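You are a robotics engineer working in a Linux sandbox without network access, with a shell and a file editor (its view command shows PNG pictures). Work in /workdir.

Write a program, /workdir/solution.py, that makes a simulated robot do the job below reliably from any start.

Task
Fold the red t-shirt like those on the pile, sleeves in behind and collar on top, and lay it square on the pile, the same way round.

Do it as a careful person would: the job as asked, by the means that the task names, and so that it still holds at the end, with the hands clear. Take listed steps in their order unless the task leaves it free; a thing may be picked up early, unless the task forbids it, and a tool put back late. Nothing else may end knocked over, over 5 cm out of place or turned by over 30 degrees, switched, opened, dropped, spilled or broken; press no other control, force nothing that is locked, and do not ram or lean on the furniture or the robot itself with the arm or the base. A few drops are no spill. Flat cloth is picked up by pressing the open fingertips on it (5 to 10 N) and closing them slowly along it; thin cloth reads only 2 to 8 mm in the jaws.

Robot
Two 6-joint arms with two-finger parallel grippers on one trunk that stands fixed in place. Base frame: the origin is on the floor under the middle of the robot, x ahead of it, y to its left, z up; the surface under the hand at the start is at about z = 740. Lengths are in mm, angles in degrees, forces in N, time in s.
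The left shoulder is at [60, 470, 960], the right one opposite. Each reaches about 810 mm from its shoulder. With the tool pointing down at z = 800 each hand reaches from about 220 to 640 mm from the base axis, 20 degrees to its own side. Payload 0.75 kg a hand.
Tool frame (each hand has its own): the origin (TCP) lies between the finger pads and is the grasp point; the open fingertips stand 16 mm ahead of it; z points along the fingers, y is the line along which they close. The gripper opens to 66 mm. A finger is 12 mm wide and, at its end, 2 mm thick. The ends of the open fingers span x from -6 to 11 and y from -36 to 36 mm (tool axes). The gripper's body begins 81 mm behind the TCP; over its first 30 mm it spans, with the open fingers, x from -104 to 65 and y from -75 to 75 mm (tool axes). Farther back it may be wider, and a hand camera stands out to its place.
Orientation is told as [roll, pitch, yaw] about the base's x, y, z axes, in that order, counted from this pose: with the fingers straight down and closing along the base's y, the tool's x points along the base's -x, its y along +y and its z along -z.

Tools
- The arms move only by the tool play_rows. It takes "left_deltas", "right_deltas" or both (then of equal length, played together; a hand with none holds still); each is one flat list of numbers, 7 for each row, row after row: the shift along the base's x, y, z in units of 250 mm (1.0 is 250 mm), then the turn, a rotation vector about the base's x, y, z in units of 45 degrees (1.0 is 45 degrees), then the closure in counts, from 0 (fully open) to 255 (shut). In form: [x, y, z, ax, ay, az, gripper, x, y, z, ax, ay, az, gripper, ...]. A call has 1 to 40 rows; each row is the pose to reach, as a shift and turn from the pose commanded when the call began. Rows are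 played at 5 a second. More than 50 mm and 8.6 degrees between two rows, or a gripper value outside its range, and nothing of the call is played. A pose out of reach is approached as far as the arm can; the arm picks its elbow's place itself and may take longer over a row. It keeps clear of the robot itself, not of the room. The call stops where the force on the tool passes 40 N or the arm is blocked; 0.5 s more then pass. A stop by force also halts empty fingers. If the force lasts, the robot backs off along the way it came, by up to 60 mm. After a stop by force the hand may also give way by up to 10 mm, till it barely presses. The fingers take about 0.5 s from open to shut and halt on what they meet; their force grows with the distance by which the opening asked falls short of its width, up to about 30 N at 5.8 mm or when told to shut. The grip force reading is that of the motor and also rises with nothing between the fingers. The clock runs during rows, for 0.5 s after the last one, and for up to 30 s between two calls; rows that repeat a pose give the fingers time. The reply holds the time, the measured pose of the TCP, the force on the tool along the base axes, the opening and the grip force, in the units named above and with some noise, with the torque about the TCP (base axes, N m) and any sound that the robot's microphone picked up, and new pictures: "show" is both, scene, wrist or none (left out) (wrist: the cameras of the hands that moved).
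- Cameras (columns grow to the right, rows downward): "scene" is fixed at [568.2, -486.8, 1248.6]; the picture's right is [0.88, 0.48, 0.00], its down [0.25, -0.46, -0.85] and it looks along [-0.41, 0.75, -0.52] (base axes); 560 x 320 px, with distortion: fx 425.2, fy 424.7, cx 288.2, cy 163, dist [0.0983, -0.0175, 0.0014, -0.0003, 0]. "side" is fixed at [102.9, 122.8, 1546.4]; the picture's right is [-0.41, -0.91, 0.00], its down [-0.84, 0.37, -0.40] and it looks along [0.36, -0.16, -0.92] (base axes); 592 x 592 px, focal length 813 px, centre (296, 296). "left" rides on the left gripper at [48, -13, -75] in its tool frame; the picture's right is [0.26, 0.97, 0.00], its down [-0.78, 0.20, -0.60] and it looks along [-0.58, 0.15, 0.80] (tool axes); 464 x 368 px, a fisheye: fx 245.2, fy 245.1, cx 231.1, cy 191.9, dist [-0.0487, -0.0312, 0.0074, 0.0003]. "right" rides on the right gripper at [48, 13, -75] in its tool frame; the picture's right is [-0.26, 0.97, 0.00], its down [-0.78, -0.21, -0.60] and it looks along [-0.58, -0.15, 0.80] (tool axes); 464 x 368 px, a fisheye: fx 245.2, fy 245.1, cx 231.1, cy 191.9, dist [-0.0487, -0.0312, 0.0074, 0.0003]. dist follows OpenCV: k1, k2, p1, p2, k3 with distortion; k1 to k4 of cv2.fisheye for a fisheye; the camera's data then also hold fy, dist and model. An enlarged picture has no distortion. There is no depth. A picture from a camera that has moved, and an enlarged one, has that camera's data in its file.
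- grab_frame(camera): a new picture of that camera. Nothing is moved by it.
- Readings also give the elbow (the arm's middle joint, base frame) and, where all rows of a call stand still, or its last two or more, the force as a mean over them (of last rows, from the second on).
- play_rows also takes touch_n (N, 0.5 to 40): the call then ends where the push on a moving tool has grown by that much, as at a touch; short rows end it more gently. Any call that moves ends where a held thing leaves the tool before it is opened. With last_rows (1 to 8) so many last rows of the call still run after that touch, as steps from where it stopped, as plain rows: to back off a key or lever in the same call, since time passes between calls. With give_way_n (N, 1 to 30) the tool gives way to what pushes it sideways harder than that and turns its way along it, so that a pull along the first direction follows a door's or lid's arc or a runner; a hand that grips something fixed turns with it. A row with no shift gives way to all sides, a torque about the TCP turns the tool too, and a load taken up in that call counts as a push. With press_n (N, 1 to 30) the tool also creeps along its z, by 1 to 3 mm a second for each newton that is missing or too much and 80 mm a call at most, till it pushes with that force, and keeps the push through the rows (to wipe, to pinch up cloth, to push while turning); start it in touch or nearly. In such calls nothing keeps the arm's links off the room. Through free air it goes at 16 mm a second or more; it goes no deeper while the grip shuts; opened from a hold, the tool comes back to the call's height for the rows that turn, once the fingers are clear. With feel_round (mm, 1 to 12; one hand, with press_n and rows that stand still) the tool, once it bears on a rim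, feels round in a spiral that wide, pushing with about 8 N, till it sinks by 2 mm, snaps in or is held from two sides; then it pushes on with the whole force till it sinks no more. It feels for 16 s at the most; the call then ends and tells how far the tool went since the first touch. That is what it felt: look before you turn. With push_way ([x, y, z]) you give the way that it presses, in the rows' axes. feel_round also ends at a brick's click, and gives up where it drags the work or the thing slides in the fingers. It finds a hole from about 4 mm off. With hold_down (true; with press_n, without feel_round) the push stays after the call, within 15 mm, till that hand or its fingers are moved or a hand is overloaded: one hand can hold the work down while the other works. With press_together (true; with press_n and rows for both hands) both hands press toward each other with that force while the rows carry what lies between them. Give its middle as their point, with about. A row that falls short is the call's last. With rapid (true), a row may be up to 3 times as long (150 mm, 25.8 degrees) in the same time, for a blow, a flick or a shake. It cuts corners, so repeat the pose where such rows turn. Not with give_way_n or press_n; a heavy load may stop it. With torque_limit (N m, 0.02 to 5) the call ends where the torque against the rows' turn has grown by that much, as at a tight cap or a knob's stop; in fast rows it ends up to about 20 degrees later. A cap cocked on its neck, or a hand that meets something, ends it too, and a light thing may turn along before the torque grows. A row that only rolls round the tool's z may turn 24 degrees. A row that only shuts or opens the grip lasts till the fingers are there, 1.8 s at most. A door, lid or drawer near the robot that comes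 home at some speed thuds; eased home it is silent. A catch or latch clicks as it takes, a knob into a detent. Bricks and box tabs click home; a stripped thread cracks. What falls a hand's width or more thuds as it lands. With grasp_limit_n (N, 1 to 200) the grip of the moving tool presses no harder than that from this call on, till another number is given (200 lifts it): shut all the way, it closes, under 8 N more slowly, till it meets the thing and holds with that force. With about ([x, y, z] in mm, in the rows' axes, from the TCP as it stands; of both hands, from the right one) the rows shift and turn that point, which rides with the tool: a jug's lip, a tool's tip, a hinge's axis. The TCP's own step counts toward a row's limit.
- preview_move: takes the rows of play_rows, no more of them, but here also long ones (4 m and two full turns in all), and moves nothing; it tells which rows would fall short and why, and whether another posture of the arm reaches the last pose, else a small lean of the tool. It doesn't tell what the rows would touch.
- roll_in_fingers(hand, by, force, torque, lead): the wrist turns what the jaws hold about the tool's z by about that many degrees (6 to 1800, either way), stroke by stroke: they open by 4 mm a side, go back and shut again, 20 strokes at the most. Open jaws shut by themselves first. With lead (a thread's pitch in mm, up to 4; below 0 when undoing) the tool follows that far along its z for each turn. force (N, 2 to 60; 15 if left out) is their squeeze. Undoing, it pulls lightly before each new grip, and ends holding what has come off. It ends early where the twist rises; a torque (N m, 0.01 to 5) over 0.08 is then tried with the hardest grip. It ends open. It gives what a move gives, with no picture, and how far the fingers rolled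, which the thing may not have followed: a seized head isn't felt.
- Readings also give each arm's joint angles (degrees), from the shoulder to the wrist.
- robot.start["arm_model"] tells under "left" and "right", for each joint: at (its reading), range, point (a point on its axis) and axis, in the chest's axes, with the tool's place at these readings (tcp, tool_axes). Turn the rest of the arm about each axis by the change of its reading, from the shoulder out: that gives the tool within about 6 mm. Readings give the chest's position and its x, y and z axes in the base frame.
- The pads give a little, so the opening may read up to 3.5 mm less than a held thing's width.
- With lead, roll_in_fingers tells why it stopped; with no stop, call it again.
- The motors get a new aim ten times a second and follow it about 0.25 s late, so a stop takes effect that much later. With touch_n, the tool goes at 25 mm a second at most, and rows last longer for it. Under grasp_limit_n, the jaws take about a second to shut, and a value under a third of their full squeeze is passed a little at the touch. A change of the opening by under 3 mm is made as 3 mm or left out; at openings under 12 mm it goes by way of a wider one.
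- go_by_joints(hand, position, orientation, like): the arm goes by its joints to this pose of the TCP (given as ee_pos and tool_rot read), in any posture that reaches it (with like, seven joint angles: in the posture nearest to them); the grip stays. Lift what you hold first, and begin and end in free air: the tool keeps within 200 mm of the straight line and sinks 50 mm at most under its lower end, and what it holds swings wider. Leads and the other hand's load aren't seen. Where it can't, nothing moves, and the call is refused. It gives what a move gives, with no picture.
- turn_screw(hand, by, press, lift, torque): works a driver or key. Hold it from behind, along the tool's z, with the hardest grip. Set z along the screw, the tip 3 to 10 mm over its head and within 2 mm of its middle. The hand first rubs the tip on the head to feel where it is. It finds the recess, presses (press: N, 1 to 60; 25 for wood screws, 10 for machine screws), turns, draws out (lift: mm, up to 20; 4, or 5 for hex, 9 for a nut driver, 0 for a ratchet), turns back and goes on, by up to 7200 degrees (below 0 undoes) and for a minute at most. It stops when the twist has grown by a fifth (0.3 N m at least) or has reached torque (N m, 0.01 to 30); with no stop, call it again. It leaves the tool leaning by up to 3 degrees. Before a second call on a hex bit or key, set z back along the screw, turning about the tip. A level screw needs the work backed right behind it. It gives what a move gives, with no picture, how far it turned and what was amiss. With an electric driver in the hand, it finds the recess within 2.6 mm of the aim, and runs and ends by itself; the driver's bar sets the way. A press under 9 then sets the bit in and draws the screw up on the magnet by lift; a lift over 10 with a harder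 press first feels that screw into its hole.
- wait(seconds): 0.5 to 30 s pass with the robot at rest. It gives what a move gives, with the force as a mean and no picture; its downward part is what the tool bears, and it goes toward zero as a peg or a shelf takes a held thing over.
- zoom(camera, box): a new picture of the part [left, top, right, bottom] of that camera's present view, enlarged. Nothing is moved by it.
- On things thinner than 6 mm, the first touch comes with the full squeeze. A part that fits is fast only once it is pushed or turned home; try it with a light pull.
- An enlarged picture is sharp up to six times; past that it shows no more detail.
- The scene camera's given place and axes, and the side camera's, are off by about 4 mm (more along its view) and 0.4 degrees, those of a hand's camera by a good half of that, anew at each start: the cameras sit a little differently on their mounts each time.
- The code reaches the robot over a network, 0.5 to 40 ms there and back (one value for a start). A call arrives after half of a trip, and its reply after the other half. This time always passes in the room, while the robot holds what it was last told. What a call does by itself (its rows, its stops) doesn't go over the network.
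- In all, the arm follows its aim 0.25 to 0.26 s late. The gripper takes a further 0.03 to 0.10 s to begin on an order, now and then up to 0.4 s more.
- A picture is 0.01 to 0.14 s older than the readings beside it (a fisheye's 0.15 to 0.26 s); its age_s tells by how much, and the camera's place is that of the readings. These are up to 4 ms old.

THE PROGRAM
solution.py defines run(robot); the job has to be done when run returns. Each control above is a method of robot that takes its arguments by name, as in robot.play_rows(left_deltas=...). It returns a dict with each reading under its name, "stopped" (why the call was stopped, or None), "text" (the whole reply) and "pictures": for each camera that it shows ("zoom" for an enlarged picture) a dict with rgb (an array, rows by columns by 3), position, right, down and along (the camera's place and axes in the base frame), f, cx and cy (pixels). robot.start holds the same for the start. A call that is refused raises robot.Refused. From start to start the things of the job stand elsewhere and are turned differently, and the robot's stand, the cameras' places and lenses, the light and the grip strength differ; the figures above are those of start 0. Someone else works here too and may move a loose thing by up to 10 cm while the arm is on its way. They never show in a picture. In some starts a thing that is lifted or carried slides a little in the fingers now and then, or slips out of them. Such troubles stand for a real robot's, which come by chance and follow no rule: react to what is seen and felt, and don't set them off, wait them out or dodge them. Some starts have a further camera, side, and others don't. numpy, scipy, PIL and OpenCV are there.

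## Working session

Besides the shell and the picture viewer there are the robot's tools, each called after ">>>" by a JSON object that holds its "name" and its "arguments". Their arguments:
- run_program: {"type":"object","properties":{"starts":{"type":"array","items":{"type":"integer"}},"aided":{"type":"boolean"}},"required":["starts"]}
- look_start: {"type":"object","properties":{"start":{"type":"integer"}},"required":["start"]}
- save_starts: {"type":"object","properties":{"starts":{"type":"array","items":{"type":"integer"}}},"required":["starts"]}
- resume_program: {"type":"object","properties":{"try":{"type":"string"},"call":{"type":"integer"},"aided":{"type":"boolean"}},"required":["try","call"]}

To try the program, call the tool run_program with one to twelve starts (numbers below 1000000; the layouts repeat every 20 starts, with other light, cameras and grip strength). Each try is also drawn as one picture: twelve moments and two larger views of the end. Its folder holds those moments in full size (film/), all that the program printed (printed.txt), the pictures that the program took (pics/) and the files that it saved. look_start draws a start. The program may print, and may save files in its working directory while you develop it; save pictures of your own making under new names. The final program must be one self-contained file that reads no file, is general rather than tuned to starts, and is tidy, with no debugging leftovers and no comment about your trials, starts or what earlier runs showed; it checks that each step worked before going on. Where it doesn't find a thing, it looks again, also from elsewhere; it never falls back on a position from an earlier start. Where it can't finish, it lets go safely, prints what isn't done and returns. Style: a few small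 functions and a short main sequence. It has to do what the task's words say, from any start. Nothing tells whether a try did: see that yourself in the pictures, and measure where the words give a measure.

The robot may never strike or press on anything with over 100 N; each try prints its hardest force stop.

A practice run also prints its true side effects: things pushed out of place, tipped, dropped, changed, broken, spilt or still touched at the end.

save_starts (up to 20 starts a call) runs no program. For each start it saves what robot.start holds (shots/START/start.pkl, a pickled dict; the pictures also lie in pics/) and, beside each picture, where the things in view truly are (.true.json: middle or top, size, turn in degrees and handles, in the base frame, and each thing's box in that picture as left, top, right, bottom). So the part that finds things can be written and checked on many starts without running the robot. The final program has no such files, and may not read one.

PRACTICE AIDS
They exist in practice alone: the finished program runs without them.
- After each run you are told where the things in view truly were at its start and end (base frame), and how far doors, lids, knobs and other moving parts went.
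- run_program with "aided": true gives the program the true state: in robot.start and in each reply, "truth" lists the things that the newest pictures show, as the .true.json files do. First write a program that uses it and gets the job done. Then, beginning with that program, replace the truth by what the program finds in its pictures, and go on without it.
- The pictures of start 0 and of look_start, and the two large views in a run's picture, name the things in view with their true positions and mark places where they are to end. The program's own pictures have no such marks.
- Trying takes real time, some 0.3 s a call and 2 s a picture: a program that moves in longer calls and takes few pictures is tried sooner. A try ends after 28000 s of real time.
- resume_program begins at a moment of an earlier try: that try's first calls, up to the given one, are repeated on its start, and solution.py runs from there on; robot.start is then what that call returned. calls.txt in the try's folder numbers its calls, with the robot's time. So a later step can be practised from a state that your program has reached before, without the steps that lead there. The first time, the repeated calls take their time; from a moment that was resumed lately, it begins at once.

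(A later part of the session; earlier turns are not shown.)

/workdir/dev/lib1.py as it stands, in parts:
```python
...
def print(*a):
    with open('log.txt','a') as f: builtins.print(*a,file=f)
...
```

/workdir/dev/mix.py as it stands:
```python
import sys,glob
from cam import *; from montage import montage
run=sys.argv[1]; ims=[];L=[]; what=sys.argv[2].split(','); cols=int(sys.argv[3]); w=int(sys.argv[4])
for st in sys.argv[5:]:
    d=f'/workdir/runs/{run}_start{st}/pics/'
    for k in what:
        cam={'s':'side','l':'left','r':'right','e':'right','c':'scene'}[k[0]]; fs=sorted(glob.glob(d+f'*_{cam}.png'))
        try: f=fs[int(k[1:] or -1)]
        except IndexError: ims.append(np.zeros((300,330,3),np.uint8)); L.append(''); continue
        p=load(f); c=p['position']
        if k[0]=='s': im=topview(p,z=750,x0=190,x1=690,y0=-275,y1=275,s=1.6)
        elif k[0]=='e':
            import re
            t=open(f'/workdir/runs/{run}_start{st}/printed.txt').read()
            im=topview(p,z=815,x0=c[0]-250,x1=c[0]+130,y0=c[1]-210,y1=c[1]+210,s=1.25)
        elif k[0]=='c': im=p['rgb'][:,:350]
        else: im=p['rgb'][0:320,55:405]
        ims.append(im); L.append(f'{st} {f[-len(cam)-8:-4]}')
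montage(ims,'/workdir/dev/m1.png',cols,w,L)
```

View /workdir/dev/m1.png

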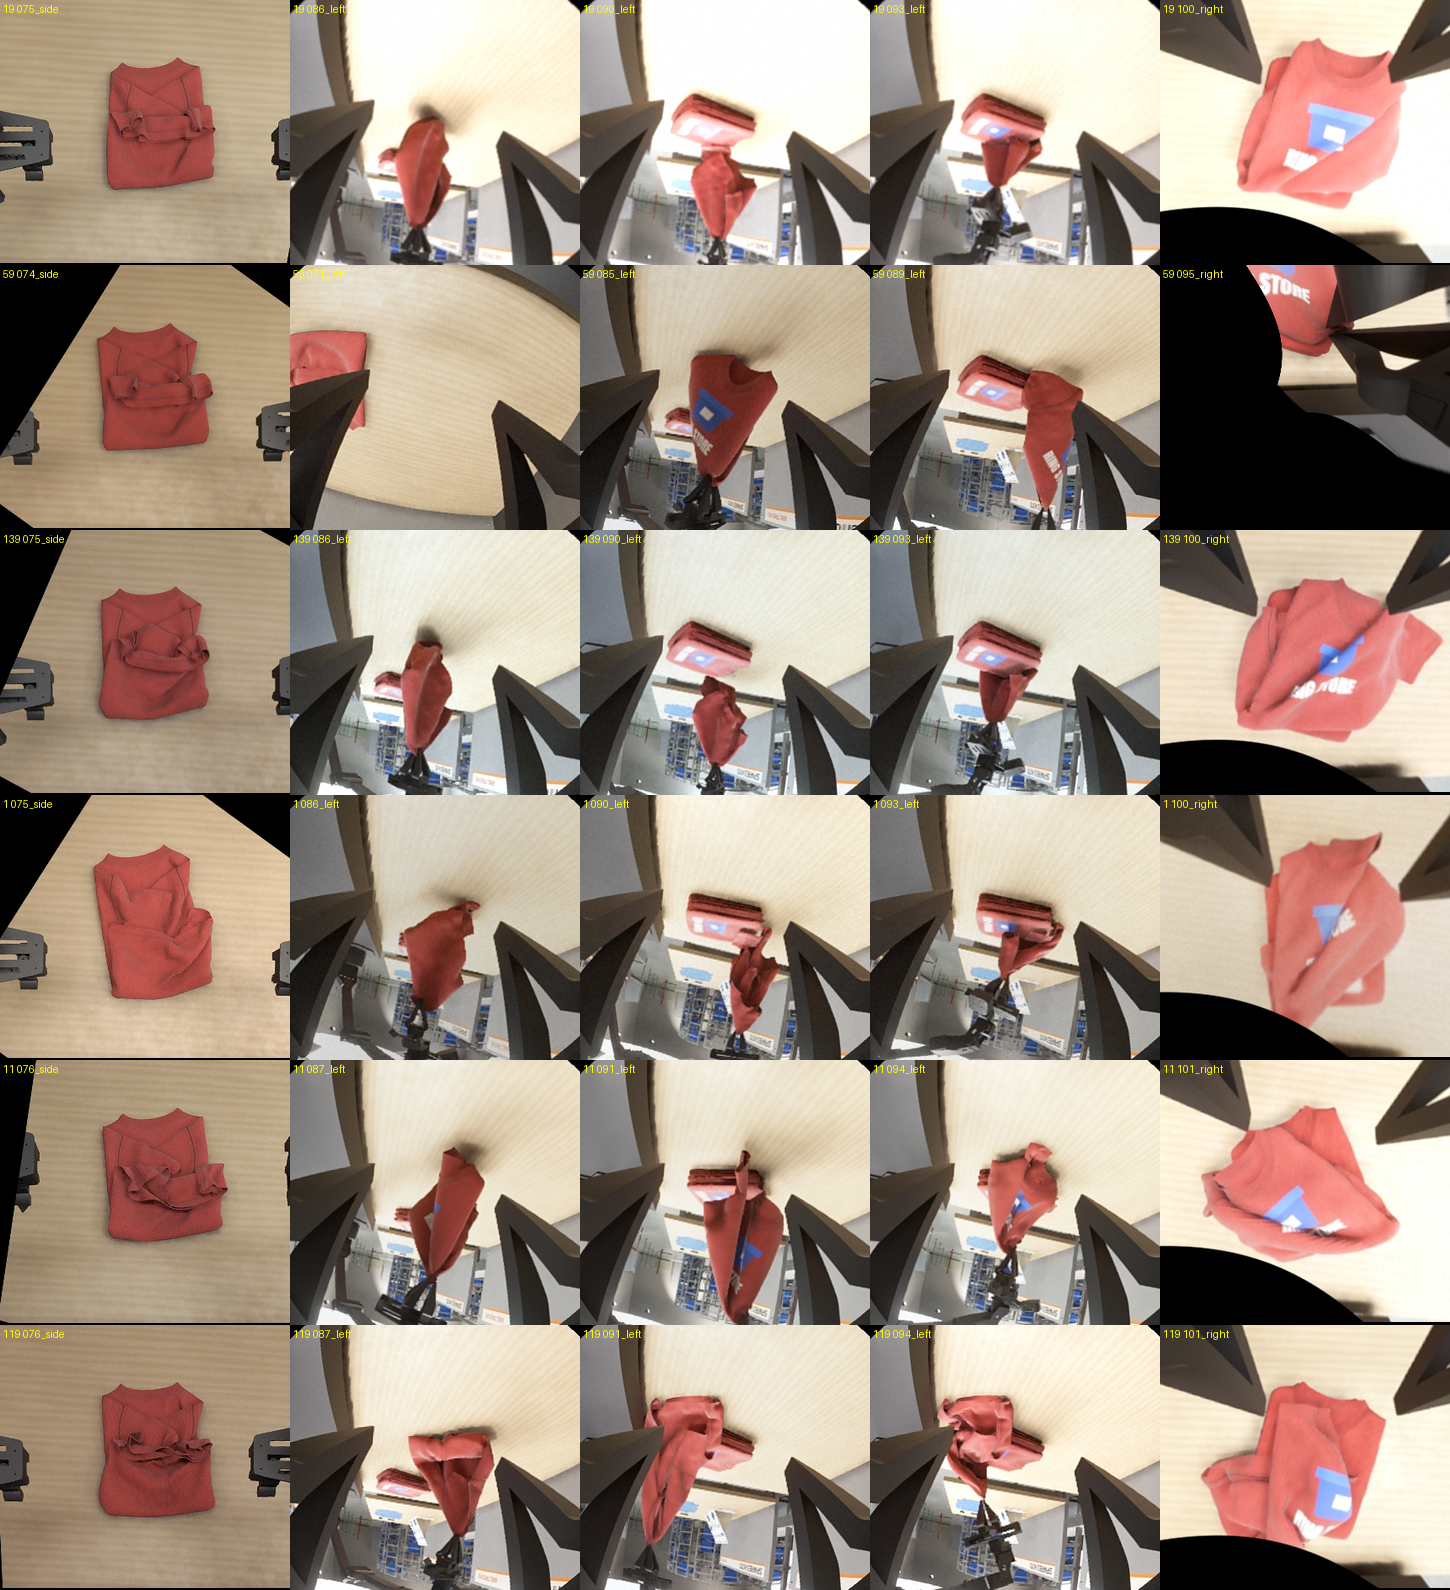

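```bash
cd /workdir; for r in 010_start59 010_start29 010_start17 010_start13 011_start19 011_start1 011_start11 009_start17 009_start1; do echo "== $r"; grep "^survey" runs/$r/log.txt | sed -n 3,5p | sed 's/array//g; s/seen.*//' ; done; cd dev; python3 mix.py 010 s3,s4,s5,s6 4 380 59 29 24
```

```text
== 010_start59
survey [199.4   6.7   1.2] {'right': ([88.1, 94.7,  2. ])} 
survey [ 232.5 -102.9    0.2] {'right': ([97.1, 92.6,  3.8])} 
survey [191.2  -3.9  -0.8] {'right': ([106.8,  89.4,   8.8]), 'left': ([79. , 99.2,  4.6])} 
== 010_start29
survey [213.2  24.7  -2.5] {'right': ([75.9, 95.7,  4.8])} 
survey [ 232.1 -116.1    2.9] {'right': ([ 65.9, 117.1,   8.5])} 
survey [202.1 -47.    6.3] {'right': ([ 88. , 103.1,   9.7]), 'left': ([102.9,  93.5,   6.8])} 
== 010_start17
survey [215.   17.   -1.4] {'right': ([ 85.8, 107.6,   2.1])} 
survey [ 232.7 -110.2    1. ] {'right': ([ 79.8, 104.4,   5.7])} 
survey [201.9 -10.4  -0.7] {'right': ([105.5, 100.9,   7.3]), 'left': ([92.1, 96.3,  2.6])} 
== 010_start13
survey [208.7  14.6  -0.6] {'right': ([ 76.1, 102.5,   0.8])} 
survey [ 228.6 -102.4   -0.8] {'right': ([ 83.5, 100.3,   3.7])} 
survey [201.9 -42.3   3.7] {'right': ([ 75.8, 102.3,   5.3]), 'left': ([105.7,  93. ,   5.1])} 
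== 011_start19
survey [205.8   5.5   0.7] {'right': ([74.8, 98.2,  0.4])} 
survey [ 229.3 -103.2   -1.4] {'right': ([88.5, 92.7,  5.4])} 
survey [204.9   0.5   0.1] {'right': ([98. , 94.6,  9. ]), 'left': ([99.4, 79.5,  6.4])} 
== 011_start1
survey [207.7  21.2  -1.8] {'right': ([78., 94.,  5.])} 
survey [ 232.5 -107.3   -0.1] {'right': ([71. , 96.2,  7.1])} 
survey [238.9  24.1   2.2] {'right': ([96.1, 90. ,  8.6]), 'left': ([93.6, 90.1,  7.6])} 
== 011_start11
survey [214.   24.8  -2.9] {'right': ([84.8, 99.7,  0.5])} 
survey [ 227.  -108.1    0.4] {'right': ([ 80.9, 102.3,   5.7])} 
survey [211.6 -23.2   3.8] {'right': ([ 94.5, 102.6,   5.3]), 'left': ([87.6, 98.1,  5.7])} 
== 009_start17
survey [209.6  20.6  -1.8] {'right': ([ 92.5, 110.6,   3.5])} 
survey [231.5 -97.   -0.5] {'right': ([111.3, 113.1,   6.6])} 
survey [208.4 -10.6  -0.9] {'right': ([115.8, 108.2,   8.1]), 'left': ([109.1,  91.7,   2.6])} 
== 009_start1
survey [212.4  13.8  -1.2] {'right': ([81.2, 98. ,  7.4])} 
survey [228.1 -93.1  -1.6] {'right': ([102.5,  99.7,   5.1])} 
survey [206.   -9.6   1.9] {'right': ([96.4, 97.3,  6.1]), 'left': ([ 94.5, 101. ,   5.3])} 
```

View /workdir/dev/m1.png

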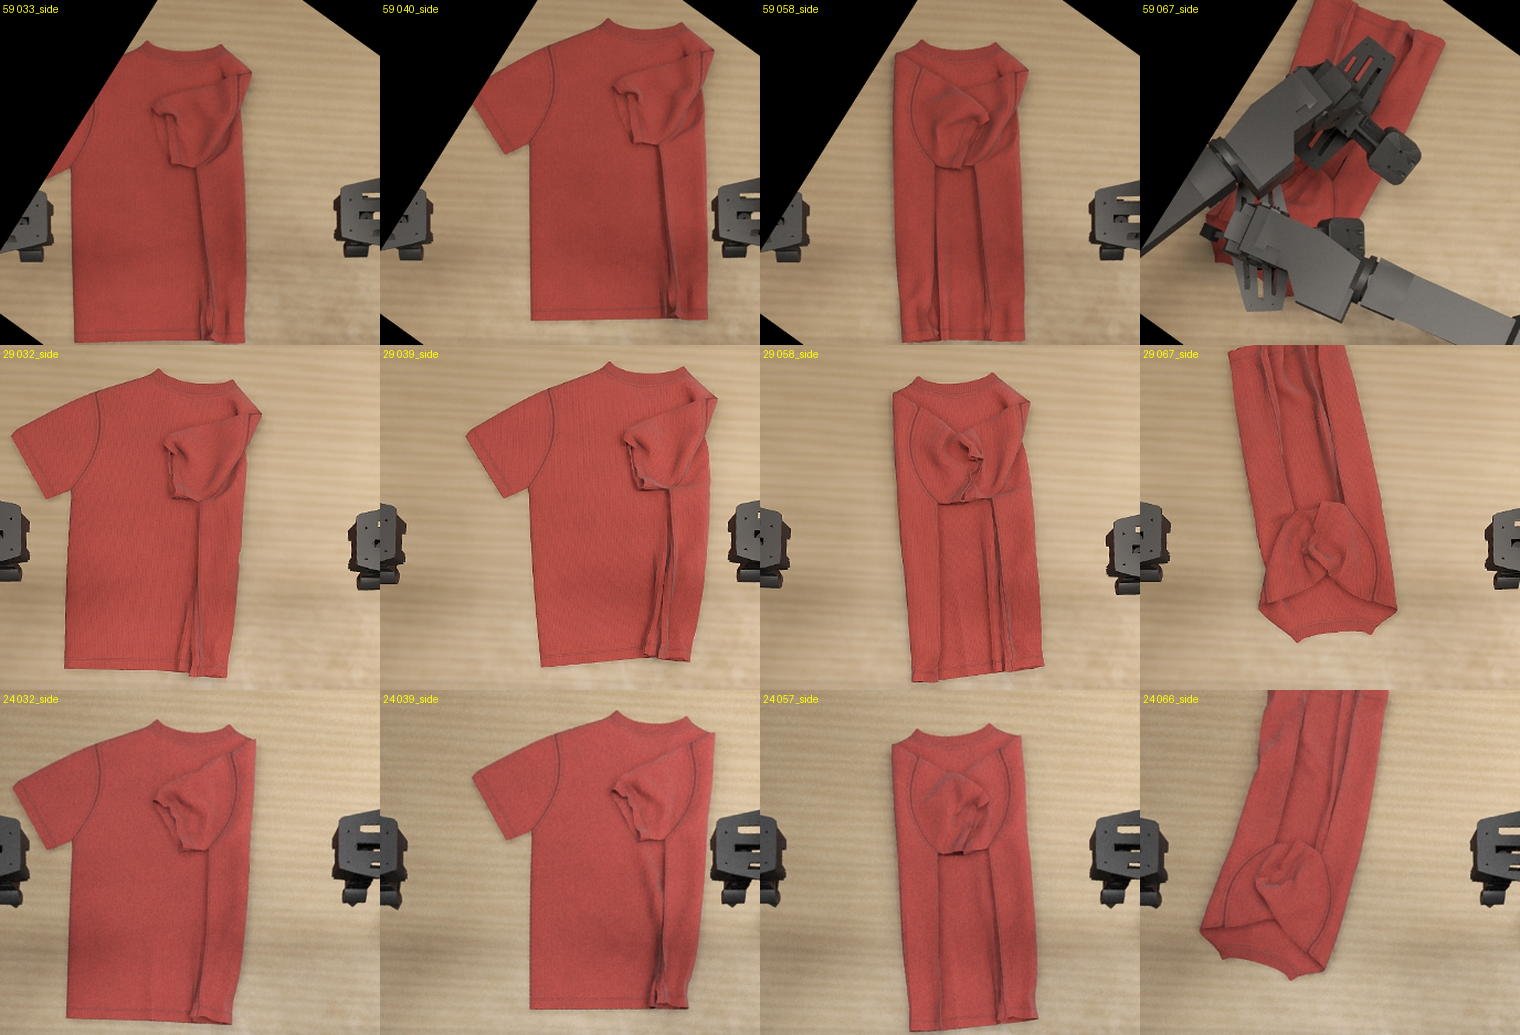

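```bash
cd /workdir/dev; cat > t3.py <<'E'
import numpy as np
from scipy.optimize import minimize
np.set_printoptions(precision=0,suppress=True,linewidth=200)
piles={0:(411,-410,0),2:(305,-353,1),3:(430,-405,3),4:(390,-422,-27),8:(355,-356,-8),10:(383,-409,-30),11:(404,-440,27),14:(442,-400,-24),15:(449,-423,-5),16:(443,-385,-10),17:(462,-462,-17)}
def T(v,a): c,s=np.cos(np.radians(a)),np.sin(np.radians(a)); return np.array(v)@np.array([[c,s],[-s,c]])
lev=np.array([-90,-72.]); L=160; th0=np.degrees(np.arctan2(lev[1],lev[0]))
def back(p,al,n=40,ds=None):
    G=np.array(p[:2])+T(lev,p[2]); th=th0+p[2]; out=[]
    for k in range(n):
        a=np.interp(k/n,np.linspace(0,1,len(al)),al); h=np.radians(th+a)
        G=G-ds*np.array([np.cos(h),np.sin(h)]); th-=np.degrees(np.sin(np.radians(a))*ds/L); out.append([*G,th])
    return np.array(out)
for C0 in ((450,-40),(520,-110)):
  print(C0)
  for i,p in piles.items():
    def cost(x):
        o=back(p,x[:4],ds=x[4]); C=o[-1,:2]-T(lev,o[-1,2]-th0)
        return (np.sum(x[:4]**6)**(1/6))+ (max(C[0]-C0[0],0)**2+max(C0[1]-C[1],0)**2)/20+x[4]/4
    r=minimize(cost,[-30,-30,-30,-30,12],method='Nelder-Mead',options=dict(maxiter=3000)); o=back(p,r.x[:4],ds=r.x[4]); C=o[-1,:2]-T(lev,o[-1,2]-th0)
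    loc=T(o[:,:2]-p[:2],-p[2]); k=np.argmax((loc[:,1]>95)|(loc[:,0]>115))
    print(i,p,'alpha(end..start)',r.x[:4],'len',round(r.x[4]*40),'psi0',round(o[-1,2]-th0),'C',C,'xmax',o[:,0].max().round(),'entry',loc[k],round(o[k,2]-th0-p[2]))
E
python3 t3.py
```

```text
(450, -40)
0 (411, -410, 0) alpha(end..start) [ -9. -10.  -8.  -5.] len 1846 psi0 99 C [ 450. 1172.] xmax 833.0 entry [133.  90.] 16
2 (305, -353, 1) alpha(end..start) [ -9. -10.  -8.  -5.] len 1670 psi0 90 C [ 450. 1111.] xmax 713.0 entry [144. 101.] 17
3 (430, -405, 3) alpha(end..start) [ -9. -10.  -8.  -5.] len 1816 psi0 97 C [ 450. 1173.] xmax 821.0 entry [130.  87.] 16
4 (390, -422, -27) alpha(end..start) [-12. -12. -10.  -6.] len 2256 psi0 120 C [ 450. 1171.] xmax 1084.0 entry [140.  89.] 20
8 (355, -356, -8) alpha(end..start) [-10. -11.  -9.  -6.] len 1918 psi0 102 C [ 450. 1224.] xmax 859.0 entry [142.  96.] 18
10 (383, -409, -30) alpha(end..start) [-12. -13. -10.  -6.] len 2291 psi0 122 C [ 450. 1169.] xmax 1104.0 entry [143.  92.] 21
11 (404, -440, 27) alpha(end..start) [-6. -7. -6. -4.] len 1214 psi0 72 C [450. 731.] xmax 561.0 entry [128.  92.] 11
14 (442, -400, -24) alpha(end..start) [-11. -12. -10.  -6.] len 2267 psi0 121 C [ 450. 1220.] xmax 1107.0 entry [140.  91.] 20
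15 (449, -423, -5) alpha(end..start) [-10. -10.  -9.  -5.] len 1980 psi0 106 C [ 450. 1210.] xmax 923.0 entry [148. 103.] 18
16 (443, -385, -10) alpha(end..start) [-10. -11.  -9.  -6.] len 2056 psi0 110 C [ 450. 1255.] xmax 969.0 entry [120.  75.] 17
17 (462, -462, -17) alpha(end..start) [-11. -11.  -9.  -6.] len 2185 psi0 116 C [ 450. 1185.] xmax 1059.0 entry [132.  84.] 19
(520, -110)
0 (411, -410, 0) alpha(end..start) [ -9. -10.  -8.  -5.] len 1748 psi0 94 C [ 520. 1106.] xmax 831.0 entry [123.  80.] 15
2 (305, -353, 1) alpha(end..start) [ -9. -10.  -9.  -5.] len 1536 psi0 84 C [ 520. 1004.] xmax 708.0 entry [127.  85.] 16
3 (430, -405, 3) alpha(end..start) [ -9. -10.  -8.  -5.] len 1717 psi0 92 C [ 520. 1104.] xmax 820.0 entry [119.  77.] 15
4 (390, -422, -27) alpha(end..start) [-12. -13. -10.  -6.] len 2104 psi0 116 C [ 520. 1089.] xmax 1059.0 entry [126.  76.] 20
8 (355, -356, -8) alpha(end..start) [-10. -11.  -9.  -6.] len 1823 psi0 97 C [ 520. 1164.] xmax 857.0 entry [131.  87.] 17
10 (383, -409, -30) alpha(end..start) [-12. -13. -10.  -6.] len 2219 psi0 118 C [ 520. 1147.] xmax 1104.0 entry [136.  86.] 20
11 (404, -440, 27) alpha(end..start) [-7. -8. -6. -4.] len 828 psi0 61 C [520. 361.] xmax 546.0 entry [125.  89.] 12
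14 (442, -400, -24) alpha(end..start) [-11. -12. -10.  -6.] len 2194 psi0 117 C [ 520. 1197.] xmax 1107.0 entry [134.  84.] 20
15 (449, -423, -5) alpha(end..start) [-10. -10.  -9.  -5.] len 1895 psi0 101 C [ 520. 1161.] xmax 922.0 entry [139.  94.] 18
16 (443, -385, -10) alpha(end..start) [-10. -11.  -9.  -6.] len 1975 psi0 105 C [ 520. 1214.] xmax 968.0 entry [148. 102.] 19
17 (462, -462, -17) alpha(end..start) [-11. -11. -10.  -6.] len 2110 psi0 112 C [ 520. 1155.] xmax 1058.0 entry [126.  78.] 18
```

```bash
cd /workdir; ls; ls dev runs; cat dev/a_base.py
```

```text
dev
pics
runs
shots
solution.py
start0
dev:
a_base.py
act1.py
act2.py
b_act.py
c_dev.py
cam.py
e1.py
e2.py
e3.py
e4.py
e5.py
e6.py
e7.py
e8.py
lefts.py
lib0.py
lib1.py
m1.png
m2.png
m3.png
mix.py
mk.py
mock.py
montage.py
old_b10.py
old_b9.py
piles.py
see.py
st1.py
st2.py
st3.py
st4.py
st5.py
stages.py
t1.py
t2.py
t3.py
tops.py
vis1.py

runs:
002_start19
004_start119
004_start19
004_start59
005_start1
005_start11
005_start119
005_start13
005_start139
005_start14
005_start17
005_start19
005_start24
005_start29
005_start39
005_start59
006_start1
006_start11
006_start119
006_start13
006_start139
006_start14
006_start17
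006_start19
006_start24
006_start29
006_start39
006_start59
007_start1
007_start11
007_start119
007_start13
007_start139
007_start14
007_start17
007_start19
007_start24
007_start29
007_start39
007_start59
008_start1
008_start11
008_start119
008_start13
008_start139
008_start14
008_start17
008_start19
008_start24
008_start29
008_start39
008_start59
009_start1
009_start11
009_start119
009_start13
009_start139
009_start14
009_start17
009_start19
009_start24
009_start29
009_start39
009_start59
010_start1
010_start11
010_start119
010_start13
010_start139
010_start14
010_start17
010_start19
010_start24
010_start29
010_start39
010_start59
011_start1
011_start11
011_start119
011_start13
011_start139
011_start14
011_start17
011_start19
011_start24
011_start29
011_start39
011_start59
import cv2
import numpy as np
from scipy.optimize import least_squares
from scipy.spatial.transform import Rotation as Rot

HANDS = ('left', 'right')
SIDE = {'left': 1, 'right': -1}
OTHER = {'left': 'right', 'right': 'left'}
TABLE = 741.0
PLATFORM_X, PLATFORM_Z = 180.0, 832.0      # front edge of the robot's own stand
FINGERS_DOWN = Rot.from_matrix(np.diag([-1.0, 1.0, -1.0]))
TIP, WRIST, FOREARM = 16.0, 216.0, 292.0   # TCP to fingertips, fingertips to wrist, wrist to elbow

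# Half the outline of a T-shirt, hem to neck: (along from the hem, across from the middle).
HALF_SHIRT = np.array([(0, 166), (265, 166), (247, 205), (343, 260), (407, 143),
                       (444, 50), (436, 29), (433, 0)], float)


class Trouble(Exception):
    """A step did not work."""


# ---------------------------------------------------------------- geometry

def vec(*values):
    return np.array(values, float)


def unit(v):
    return v / (np.linalg.norm(v) + 1e-9)


def at(xy, height=0.0):
    return vec(xy[0], xy[1], TABLE + height)


def turned(v, angle):
    c, s = np.cos(np.radians(angle)), np.sin(np.radians(angle))
    return np.asarray(v, float) @ np.array([[c, s], [-s, c]])


def place(pose, points):
    """Points of a thing's own frame in the base frame; pose is (x, y, degrees)."""
    return turned(points, pose[2]) + pose[:2]


def heading(v):
    return np.degrees(np.arctan2(v[1], v[0]))


def shoulder(hand):
    return vec(60, 470 * SIDE[hand], 960)


def fingers(rot):
    return (rot * FINGERS_DOWN).apply([0, 0, 1])


def posture(hand, tip, yaw=0.0, lean=(0, 0)):
    """Turn of the tool: the wrist leans along `lean` (degrees long), and more where the
    robot's stand is in the way or the arm would not reach."""
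    lean = vec(*lean)
    crowding = PLATFORM_X + 86 - tip[0] - max(tip[2] - TABLE - 25, 0)
    if crowding > 0:
        lean[0] = max(lean[0], 0.42 * crowding)
    inward = unit((shoulder(hand) - tip)[:2])
    for extra in range(70):
        x, y = np.radians(lean + extra * inward)
        rot = Rot.from_rotvec([-y, x, 0]) * Rot.from_euler('z', yaw, degrees=True)
        out, up = np.split(tip - WRIST * fingers(rot) - shoulder(hand), [2])
        out = np.linalg.norm(out)
        if out < 400 or np.hypot(out, up) < 584 and (up > 60 or np.hypot(out - 299, up - 60) < FOREARM):
            break
    return rot


def swing(hand, tip):
    """How the arm is swung about its upright axis to be at this place."""
    return Rot.from_euler('z', heading(tip - shoulder(hand)), degrees=True)


# ---------------------------------------------------------------- arms

class Arms:
    """Both arms, driven by waypoints (fingertip place, turn, opening, least number of rows)."""

    def __init__(self, robot):
        self.robot = robot
        self.reading = robot.start
        self.fixed_cameras = [c for c in robot.start['pictures'] if c not in HANDS]
        self.skew = {h: Rot.identity() for h in HANDS}     # true turn of a tool against its reading
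        self.aim = {h: (self.tip(h), self.rot(h), self.gap(h)) for h in HANDS}

    def rot(self, hand):
        return Rot.from_euler('xyz', self.reading[hand + '_tool_rot'], degrees=True)

    def tip(self, hand):
        return vec(*self.reading[hand + '_ee_pos']) + TIP * fingers(self.rot(hand))

    def gap(self, hand):
        return self.reading[hand + '_finger_gap']

    def lag(self, hand):
        return self.tip(hand) - self.aim[hand][0]

    def skew_at(self, hand, tip):
        return swing(hand, tip) * self.skew[hand] * swing(hand, tip).inv()

    def rows(self, paths):
        rows = {h: [self.aim[h]] for h in paths}
        for waypoints in zip(*paths.values()):
            goals, count = {}, 1
            for hand, waypoint in zip(paths, waypoints):
                tip, rot, gap, least = (*waypoint, None, None, None)[:4]
                last = rows[hand][-1]
                tip = last[0] if tip is None else tip
                rot = last[1] if rot is None else self.skew_at(hand, tip).inv() * rot
                goals[hand] = (tip - last[0], (rot * last[1].inv()).as_rotvec(), 0 if gap is None else gap - last[2])
                count = max(count, least or 1, np.linalg.norm(goals[hand][0]) / 45,
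                            np.degrees(np.linalg.norm(goals[hand][1])) / 8)
            for hand, (shift, turn, opening) in goals.items():
                tip, rot, gap = rows[hand][-1]
                rows[hand] += [(tip + shift * t, Rot.from_rotvec(turn * t) * rot, gap + opening * t)
                               for t in np.linspace(0, 1, int(np.ceil(count)) + 1)[1:]]
        return {h: rows[h][1:] for h in paths}

    def deltas(self, hand, rows):
        tip0, rot0, _ = self.aim[hand]
        flat = []
        for tip, rot, gap in rows:
            flat += ((tip - tip0 - TIP * (fingers(rot) - fingers(rot0))) / 250).tolist()
            flat += (np.degrees((rot * rot0.inv()).as_rotvec()) / 45).tolist()
            flat.append(int(round(255 * (1 - np.clip(gap, 0, 66) / 66))))
        return flat

    def move(self, paths):
        """Plays the hands' waypoints together. False if the move was stopped or fell short."""
        rows = self.rows(paths)
        for first in range(0, len(next(iter(rows.values()))), 40):
            part = {h: rows[h][first:first + 40] for h in rows}
            self.reading = self.robot.play_rows(**{h + '_deltas': self.deltas(h, part[h]) for h in part})
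            done = not self.reading['stopped'] and 'out of reach' not in self.reading['text']
            for h in part:
                self.aim[h] = part[h][-1] if done else (self.tip(h), self.rot(h), self.aim[h][2])
            if not done:
                return False
        return True

    def picture(self, camera):
        pic = dict(self.robot.grab_frame(camera=camera)['pictures'][camera])
        if camera in HANDS:
            pic.update(hand=camera, tip=self.tip(camera))
            pic = moved_camera(pic, np.r_[0, 0, 0, self.skew_at(camera, pic['tip']).as_rotvec()])
        pic['map'] = cloth_map(pic['rgb'])
        return pic


# ---------------------------------------------------------------- seeing

def cloth_map(rgb):
    """Per pixel: +1 on red cloth, -1 on the bare top, 0 on what is dark, such as the robot."""
    rgb = cv2.GaussianBlur(rgb.astype(np.float32), (0, 0), 0.7) + 4
    red = np.log(rgb) @ np.float32([1, -1.5, 0.5])
    lit = rgb[..., 0] > 0.42 * np.percentile(rgb[..., 0], 85)
    low, high = np.percentile(red[lit], [3, 97])
    for _ in range(6):
        split = low + np.clip((high - low) / 2, 0.13, 0.24)
        above = red[lit] > split
        low, high = np.median(red[lit][~above]), np.median(red[lit][above]) if above.any() else high
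    return (np.clip((red - split) / (0.6 * (split - low)), -1, 1) * lit).astype(np.float32)


def moved_camera(pic, change):
    """The picture with its camera shifted by change[:3] and turned by change[3:]."""
    turn = Rot.from_rotvec(change[3:]).as_matrix()
    pivot = np.asarray(pic.get('tip', pic['position']), float)
    return {**pic, 'position': pivot + turn @ (pic['position'] - pivot) + change[:3],
            **{axis: turn @ pic[axis] for axis in ('right', 'down', 'along')}}


def camera_axes(pic):
    return np.array([pic['right'], pic['down'], pic['along']], float)


def pixels(pic, points):
    x, y, z = np.moveaxis((points - pic['position']) @ camera_axes(pic).T, -1, 0)
    off_axis = np.hypot(x, y) + 1e-9
    angle = np.arctan2(off_axis, z)
    if pic.get('model') == 'fisheye':
        scale = angle * np.polyval([*pic['dist'][3::-1], 1], angle ** 2) / off_axis
        x, y, seen = x * scale, y * scale, angle < 1.05
    else:
        k1, k2, p1, p2, k3 = pic.get('dist', np.zeros(5))
        x, y, seen = x / np.maximum(z, 1), y / np.maximum(z, 1), angle < 0.85
        r2 = x * x + y * y
        scale = np.polyval([k3, k2, k1, 1], r2)
        x, y = (x * scale + 2 * p1 * x * y + p2 * (r2 + 2 * x * x),
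                y * scale + 2 * p2 * x * y + p1 * (r2 + 2 * y * y))
    cx, _, cz = pic['position']
    over_stand = points[..., 0] + (cx - points[..., 0]) * (PLATFORM_Z - points[..., 2]) / (cz - points[..., 2])
    seen &= (over_stand > PLATFORM_X + 4) | (cx > PLATFORM_X)
    u, v = pic['f'] * x + pic['cx'] - 0.5, pic.get('fy', pic['f']) * y + pic['cy'] - 0.5
    return np.where(seen, u, -9).astype(np.float32), v.astype(np.float32)


def cloth_at(pic, xy, z):
    """The cloth map at a 2-D array of places at height z; 0 where the camera doesn't see."""
    points = np.dstack([xy, np.broadcast_to(z, xy.shape[:2])])
    return cv2.remap(pic['map'], *pixels(pic, points), cv2.INTER_LINEAR)


def rim(polygon, counts=None, spacing=12.0):
    """Points along a counter-clockwise polygon, their outward normals and their number per side."""
    sides = np.roll(polygon, -1, 0) - polygon
    lengths = np.linalg.norm(sides, axis=1)
    if counts is None:
        counts = np.maximum(np.round(lengths / spacing).astype(int) - 1, 0)
    side = np.repeat(np.arange(len(polygon)), counts)
    share = np.concatenate([np.arange(1, n + 1) / (n + 1) for n in counts])
    normals = sides[:, ::-1] * (1, -1) / lengths[:, None]
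    return polygon[side] + sides[side] * share[:, None], normals[side], counts


def edge_offsets(pic, points, normals, z, span):
    """How far out along each normal the nearest edge of cloth lies; nan where none is seen."""
    steps = np.arange(-span - 8, span + 8.5)
    value = cloth_at(pic, points[:, None] + normals[:, None] * steps[:, None], z)
    mean = cv2.blur(value, (7, 1))
    here, beyond = value[:, 8:-8], value[:, 9:-7]
    edge = (mean[:, 3:-13] > 0.6) & (mean[:, 13:-3] < -0.6) & (here >= 0) & (beyond < 0)
    nearest = np.argmin(np.where(edge, abs(steps[8:-8]), np.inf), axis=1)
    offsets = steps[8:-8] + here / np.maximum(here - beyond, 1e-6)
    return np.where(edge.any(1), offsets[np.arange(len(points)), nearest], np.nan)


def fit(outline, guess, spread, pics, z, spans=(40, 16, 8)):
    """Fits outline(parameters) to the edges in the pictures, with each camera free to sit a
    little off. Gives the parameters, the pictures set right and the share of the rim seen."""
    n, counts = len(guess), rim(outline(guess))[2]
    prior = np.r_[guess, np.zeros(6 * len(pics))]
    scale = np.concatenate([spread] + [[4, 4, 4, .04, .04, .04] if 'hand' in pic else [3, 3, 3, .006, .006, .006]
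                                       for pic in pics])

    def unpack(free):
        values = prior + free * scale
        return values[:n], [moved_camera(pic, c) for pic, c in zip(pics, values[n:].reshape(-1, 6))]

    def misses(free, sightings, noise):
        values, views = unpack(free)
        points, normals, _ = rim(outline(values), counts)
        out = [free]
        for view, (seen, rays) in zip(views, sightings):
            rays, eye = rays @ camera_axes(view), view['position']
            hits = eye[:2] + rays[:, :2] * (z - eye[2]) / rays[:, 2:]
            miss = np.sum((hits - points[seen]) * normals[seen], axis=1) / noise
            out.append(0.5 * miss / (1 + miss ** 2) ** 0.25)
        return np.concatenate(out)

    free = np.zeros(len(prior))
    for span in spans:
        values, views = unpack(free)
        points, normals, _ = rim(outline(values), counts)
        sightings = []
        for view in views:
            offsets = edge_offsets(view, points, normals, z, span)
            seen = np.isfinite(offsets)
            hits = np.c_[(points + normals * offsets[:, None])[seen], np.full(seen.sum(), z)]
            sightings.append((seen, (hits - view['position']) @ camera_axes(view).T))
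        free = least_squares(misses, free, args=(sightings, span / 8), max_nfev=15).x
    return (*unpack(free), np.any([seen for seen, _ in sightings], axis=0).mean())


def rough_pose(shape, pics, z, box, angles):
    """The pose in box (x0, x1, y0, y1) at which the polygon `shape` best covers red cloth."""
    cell, half = 6.0, 55
    xs, ys = (np.arange(lo - half * cell, hi + half * cell, cell) for lo, hi in (box[:2], box[2:]))
    grid = np.dstack(np.meshgrid(xs, ys))
    top = np.clip(sum(cloth_at(pic, grid, z) for pic in pics), -1, 1)
    middle = (shape.min(0) + shape.max(0)) / 2
    best = (-np.inf, None)
    for angle in angles:
        inside = np.zeros((2 * half + 1,) * 2, np.float32)
        cv2.fillPoly(inside, [np.int32(np.round(turned(shape - middle, angle) / cell + half))], 1)
        scores = cv2.matchTemplate(top, 2 * inside - cv2.dilate(inside, np.ones((11, 11))), cv2.TM_CCORR)
        _, score, _, (i, j) = cv2.minMaxLoc(scores)
        if score > best[0]:
            best = (score, vec(*(grid[j + half, i + half] - turned(middle, angle)), angle))
    return best[1]


def near_shift(pic, polygon, point, z):
    """How far the outline lies, around this point of it, from where it is thought to be."""
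    points, normals, _ = rim(polygon, spacing=4)
    near = np.linalg.norm(points - point, axis=1) < 70
    points, normals, change = points[near], normals[near], np.zeros(3)
    arm = points - point
    effect = np.c_[normals, (arm[:, 0] * normals[:, 1] - arm[:, 1] * normals[:, 0]) / 100]
    for span in (25, 10):
        expected = effect @ change
        offsets = expected + edge_offsets(pic, points + normals * expected[:, None], normals, z, span)
        seen = np.isfinite(offsets)
        if seen.sum() < 5:
            return None
        weight = 1 / (1 + (np.linalg.norm(arm, axis=1) / 25) ** 2)[seen]
        change = least_squares(lambda c: np.r_[(effect[seen] @ c - offsets[seen]) * weight, c / 15],
                               change, loss='soft_l1').x
    return change[:2]
```

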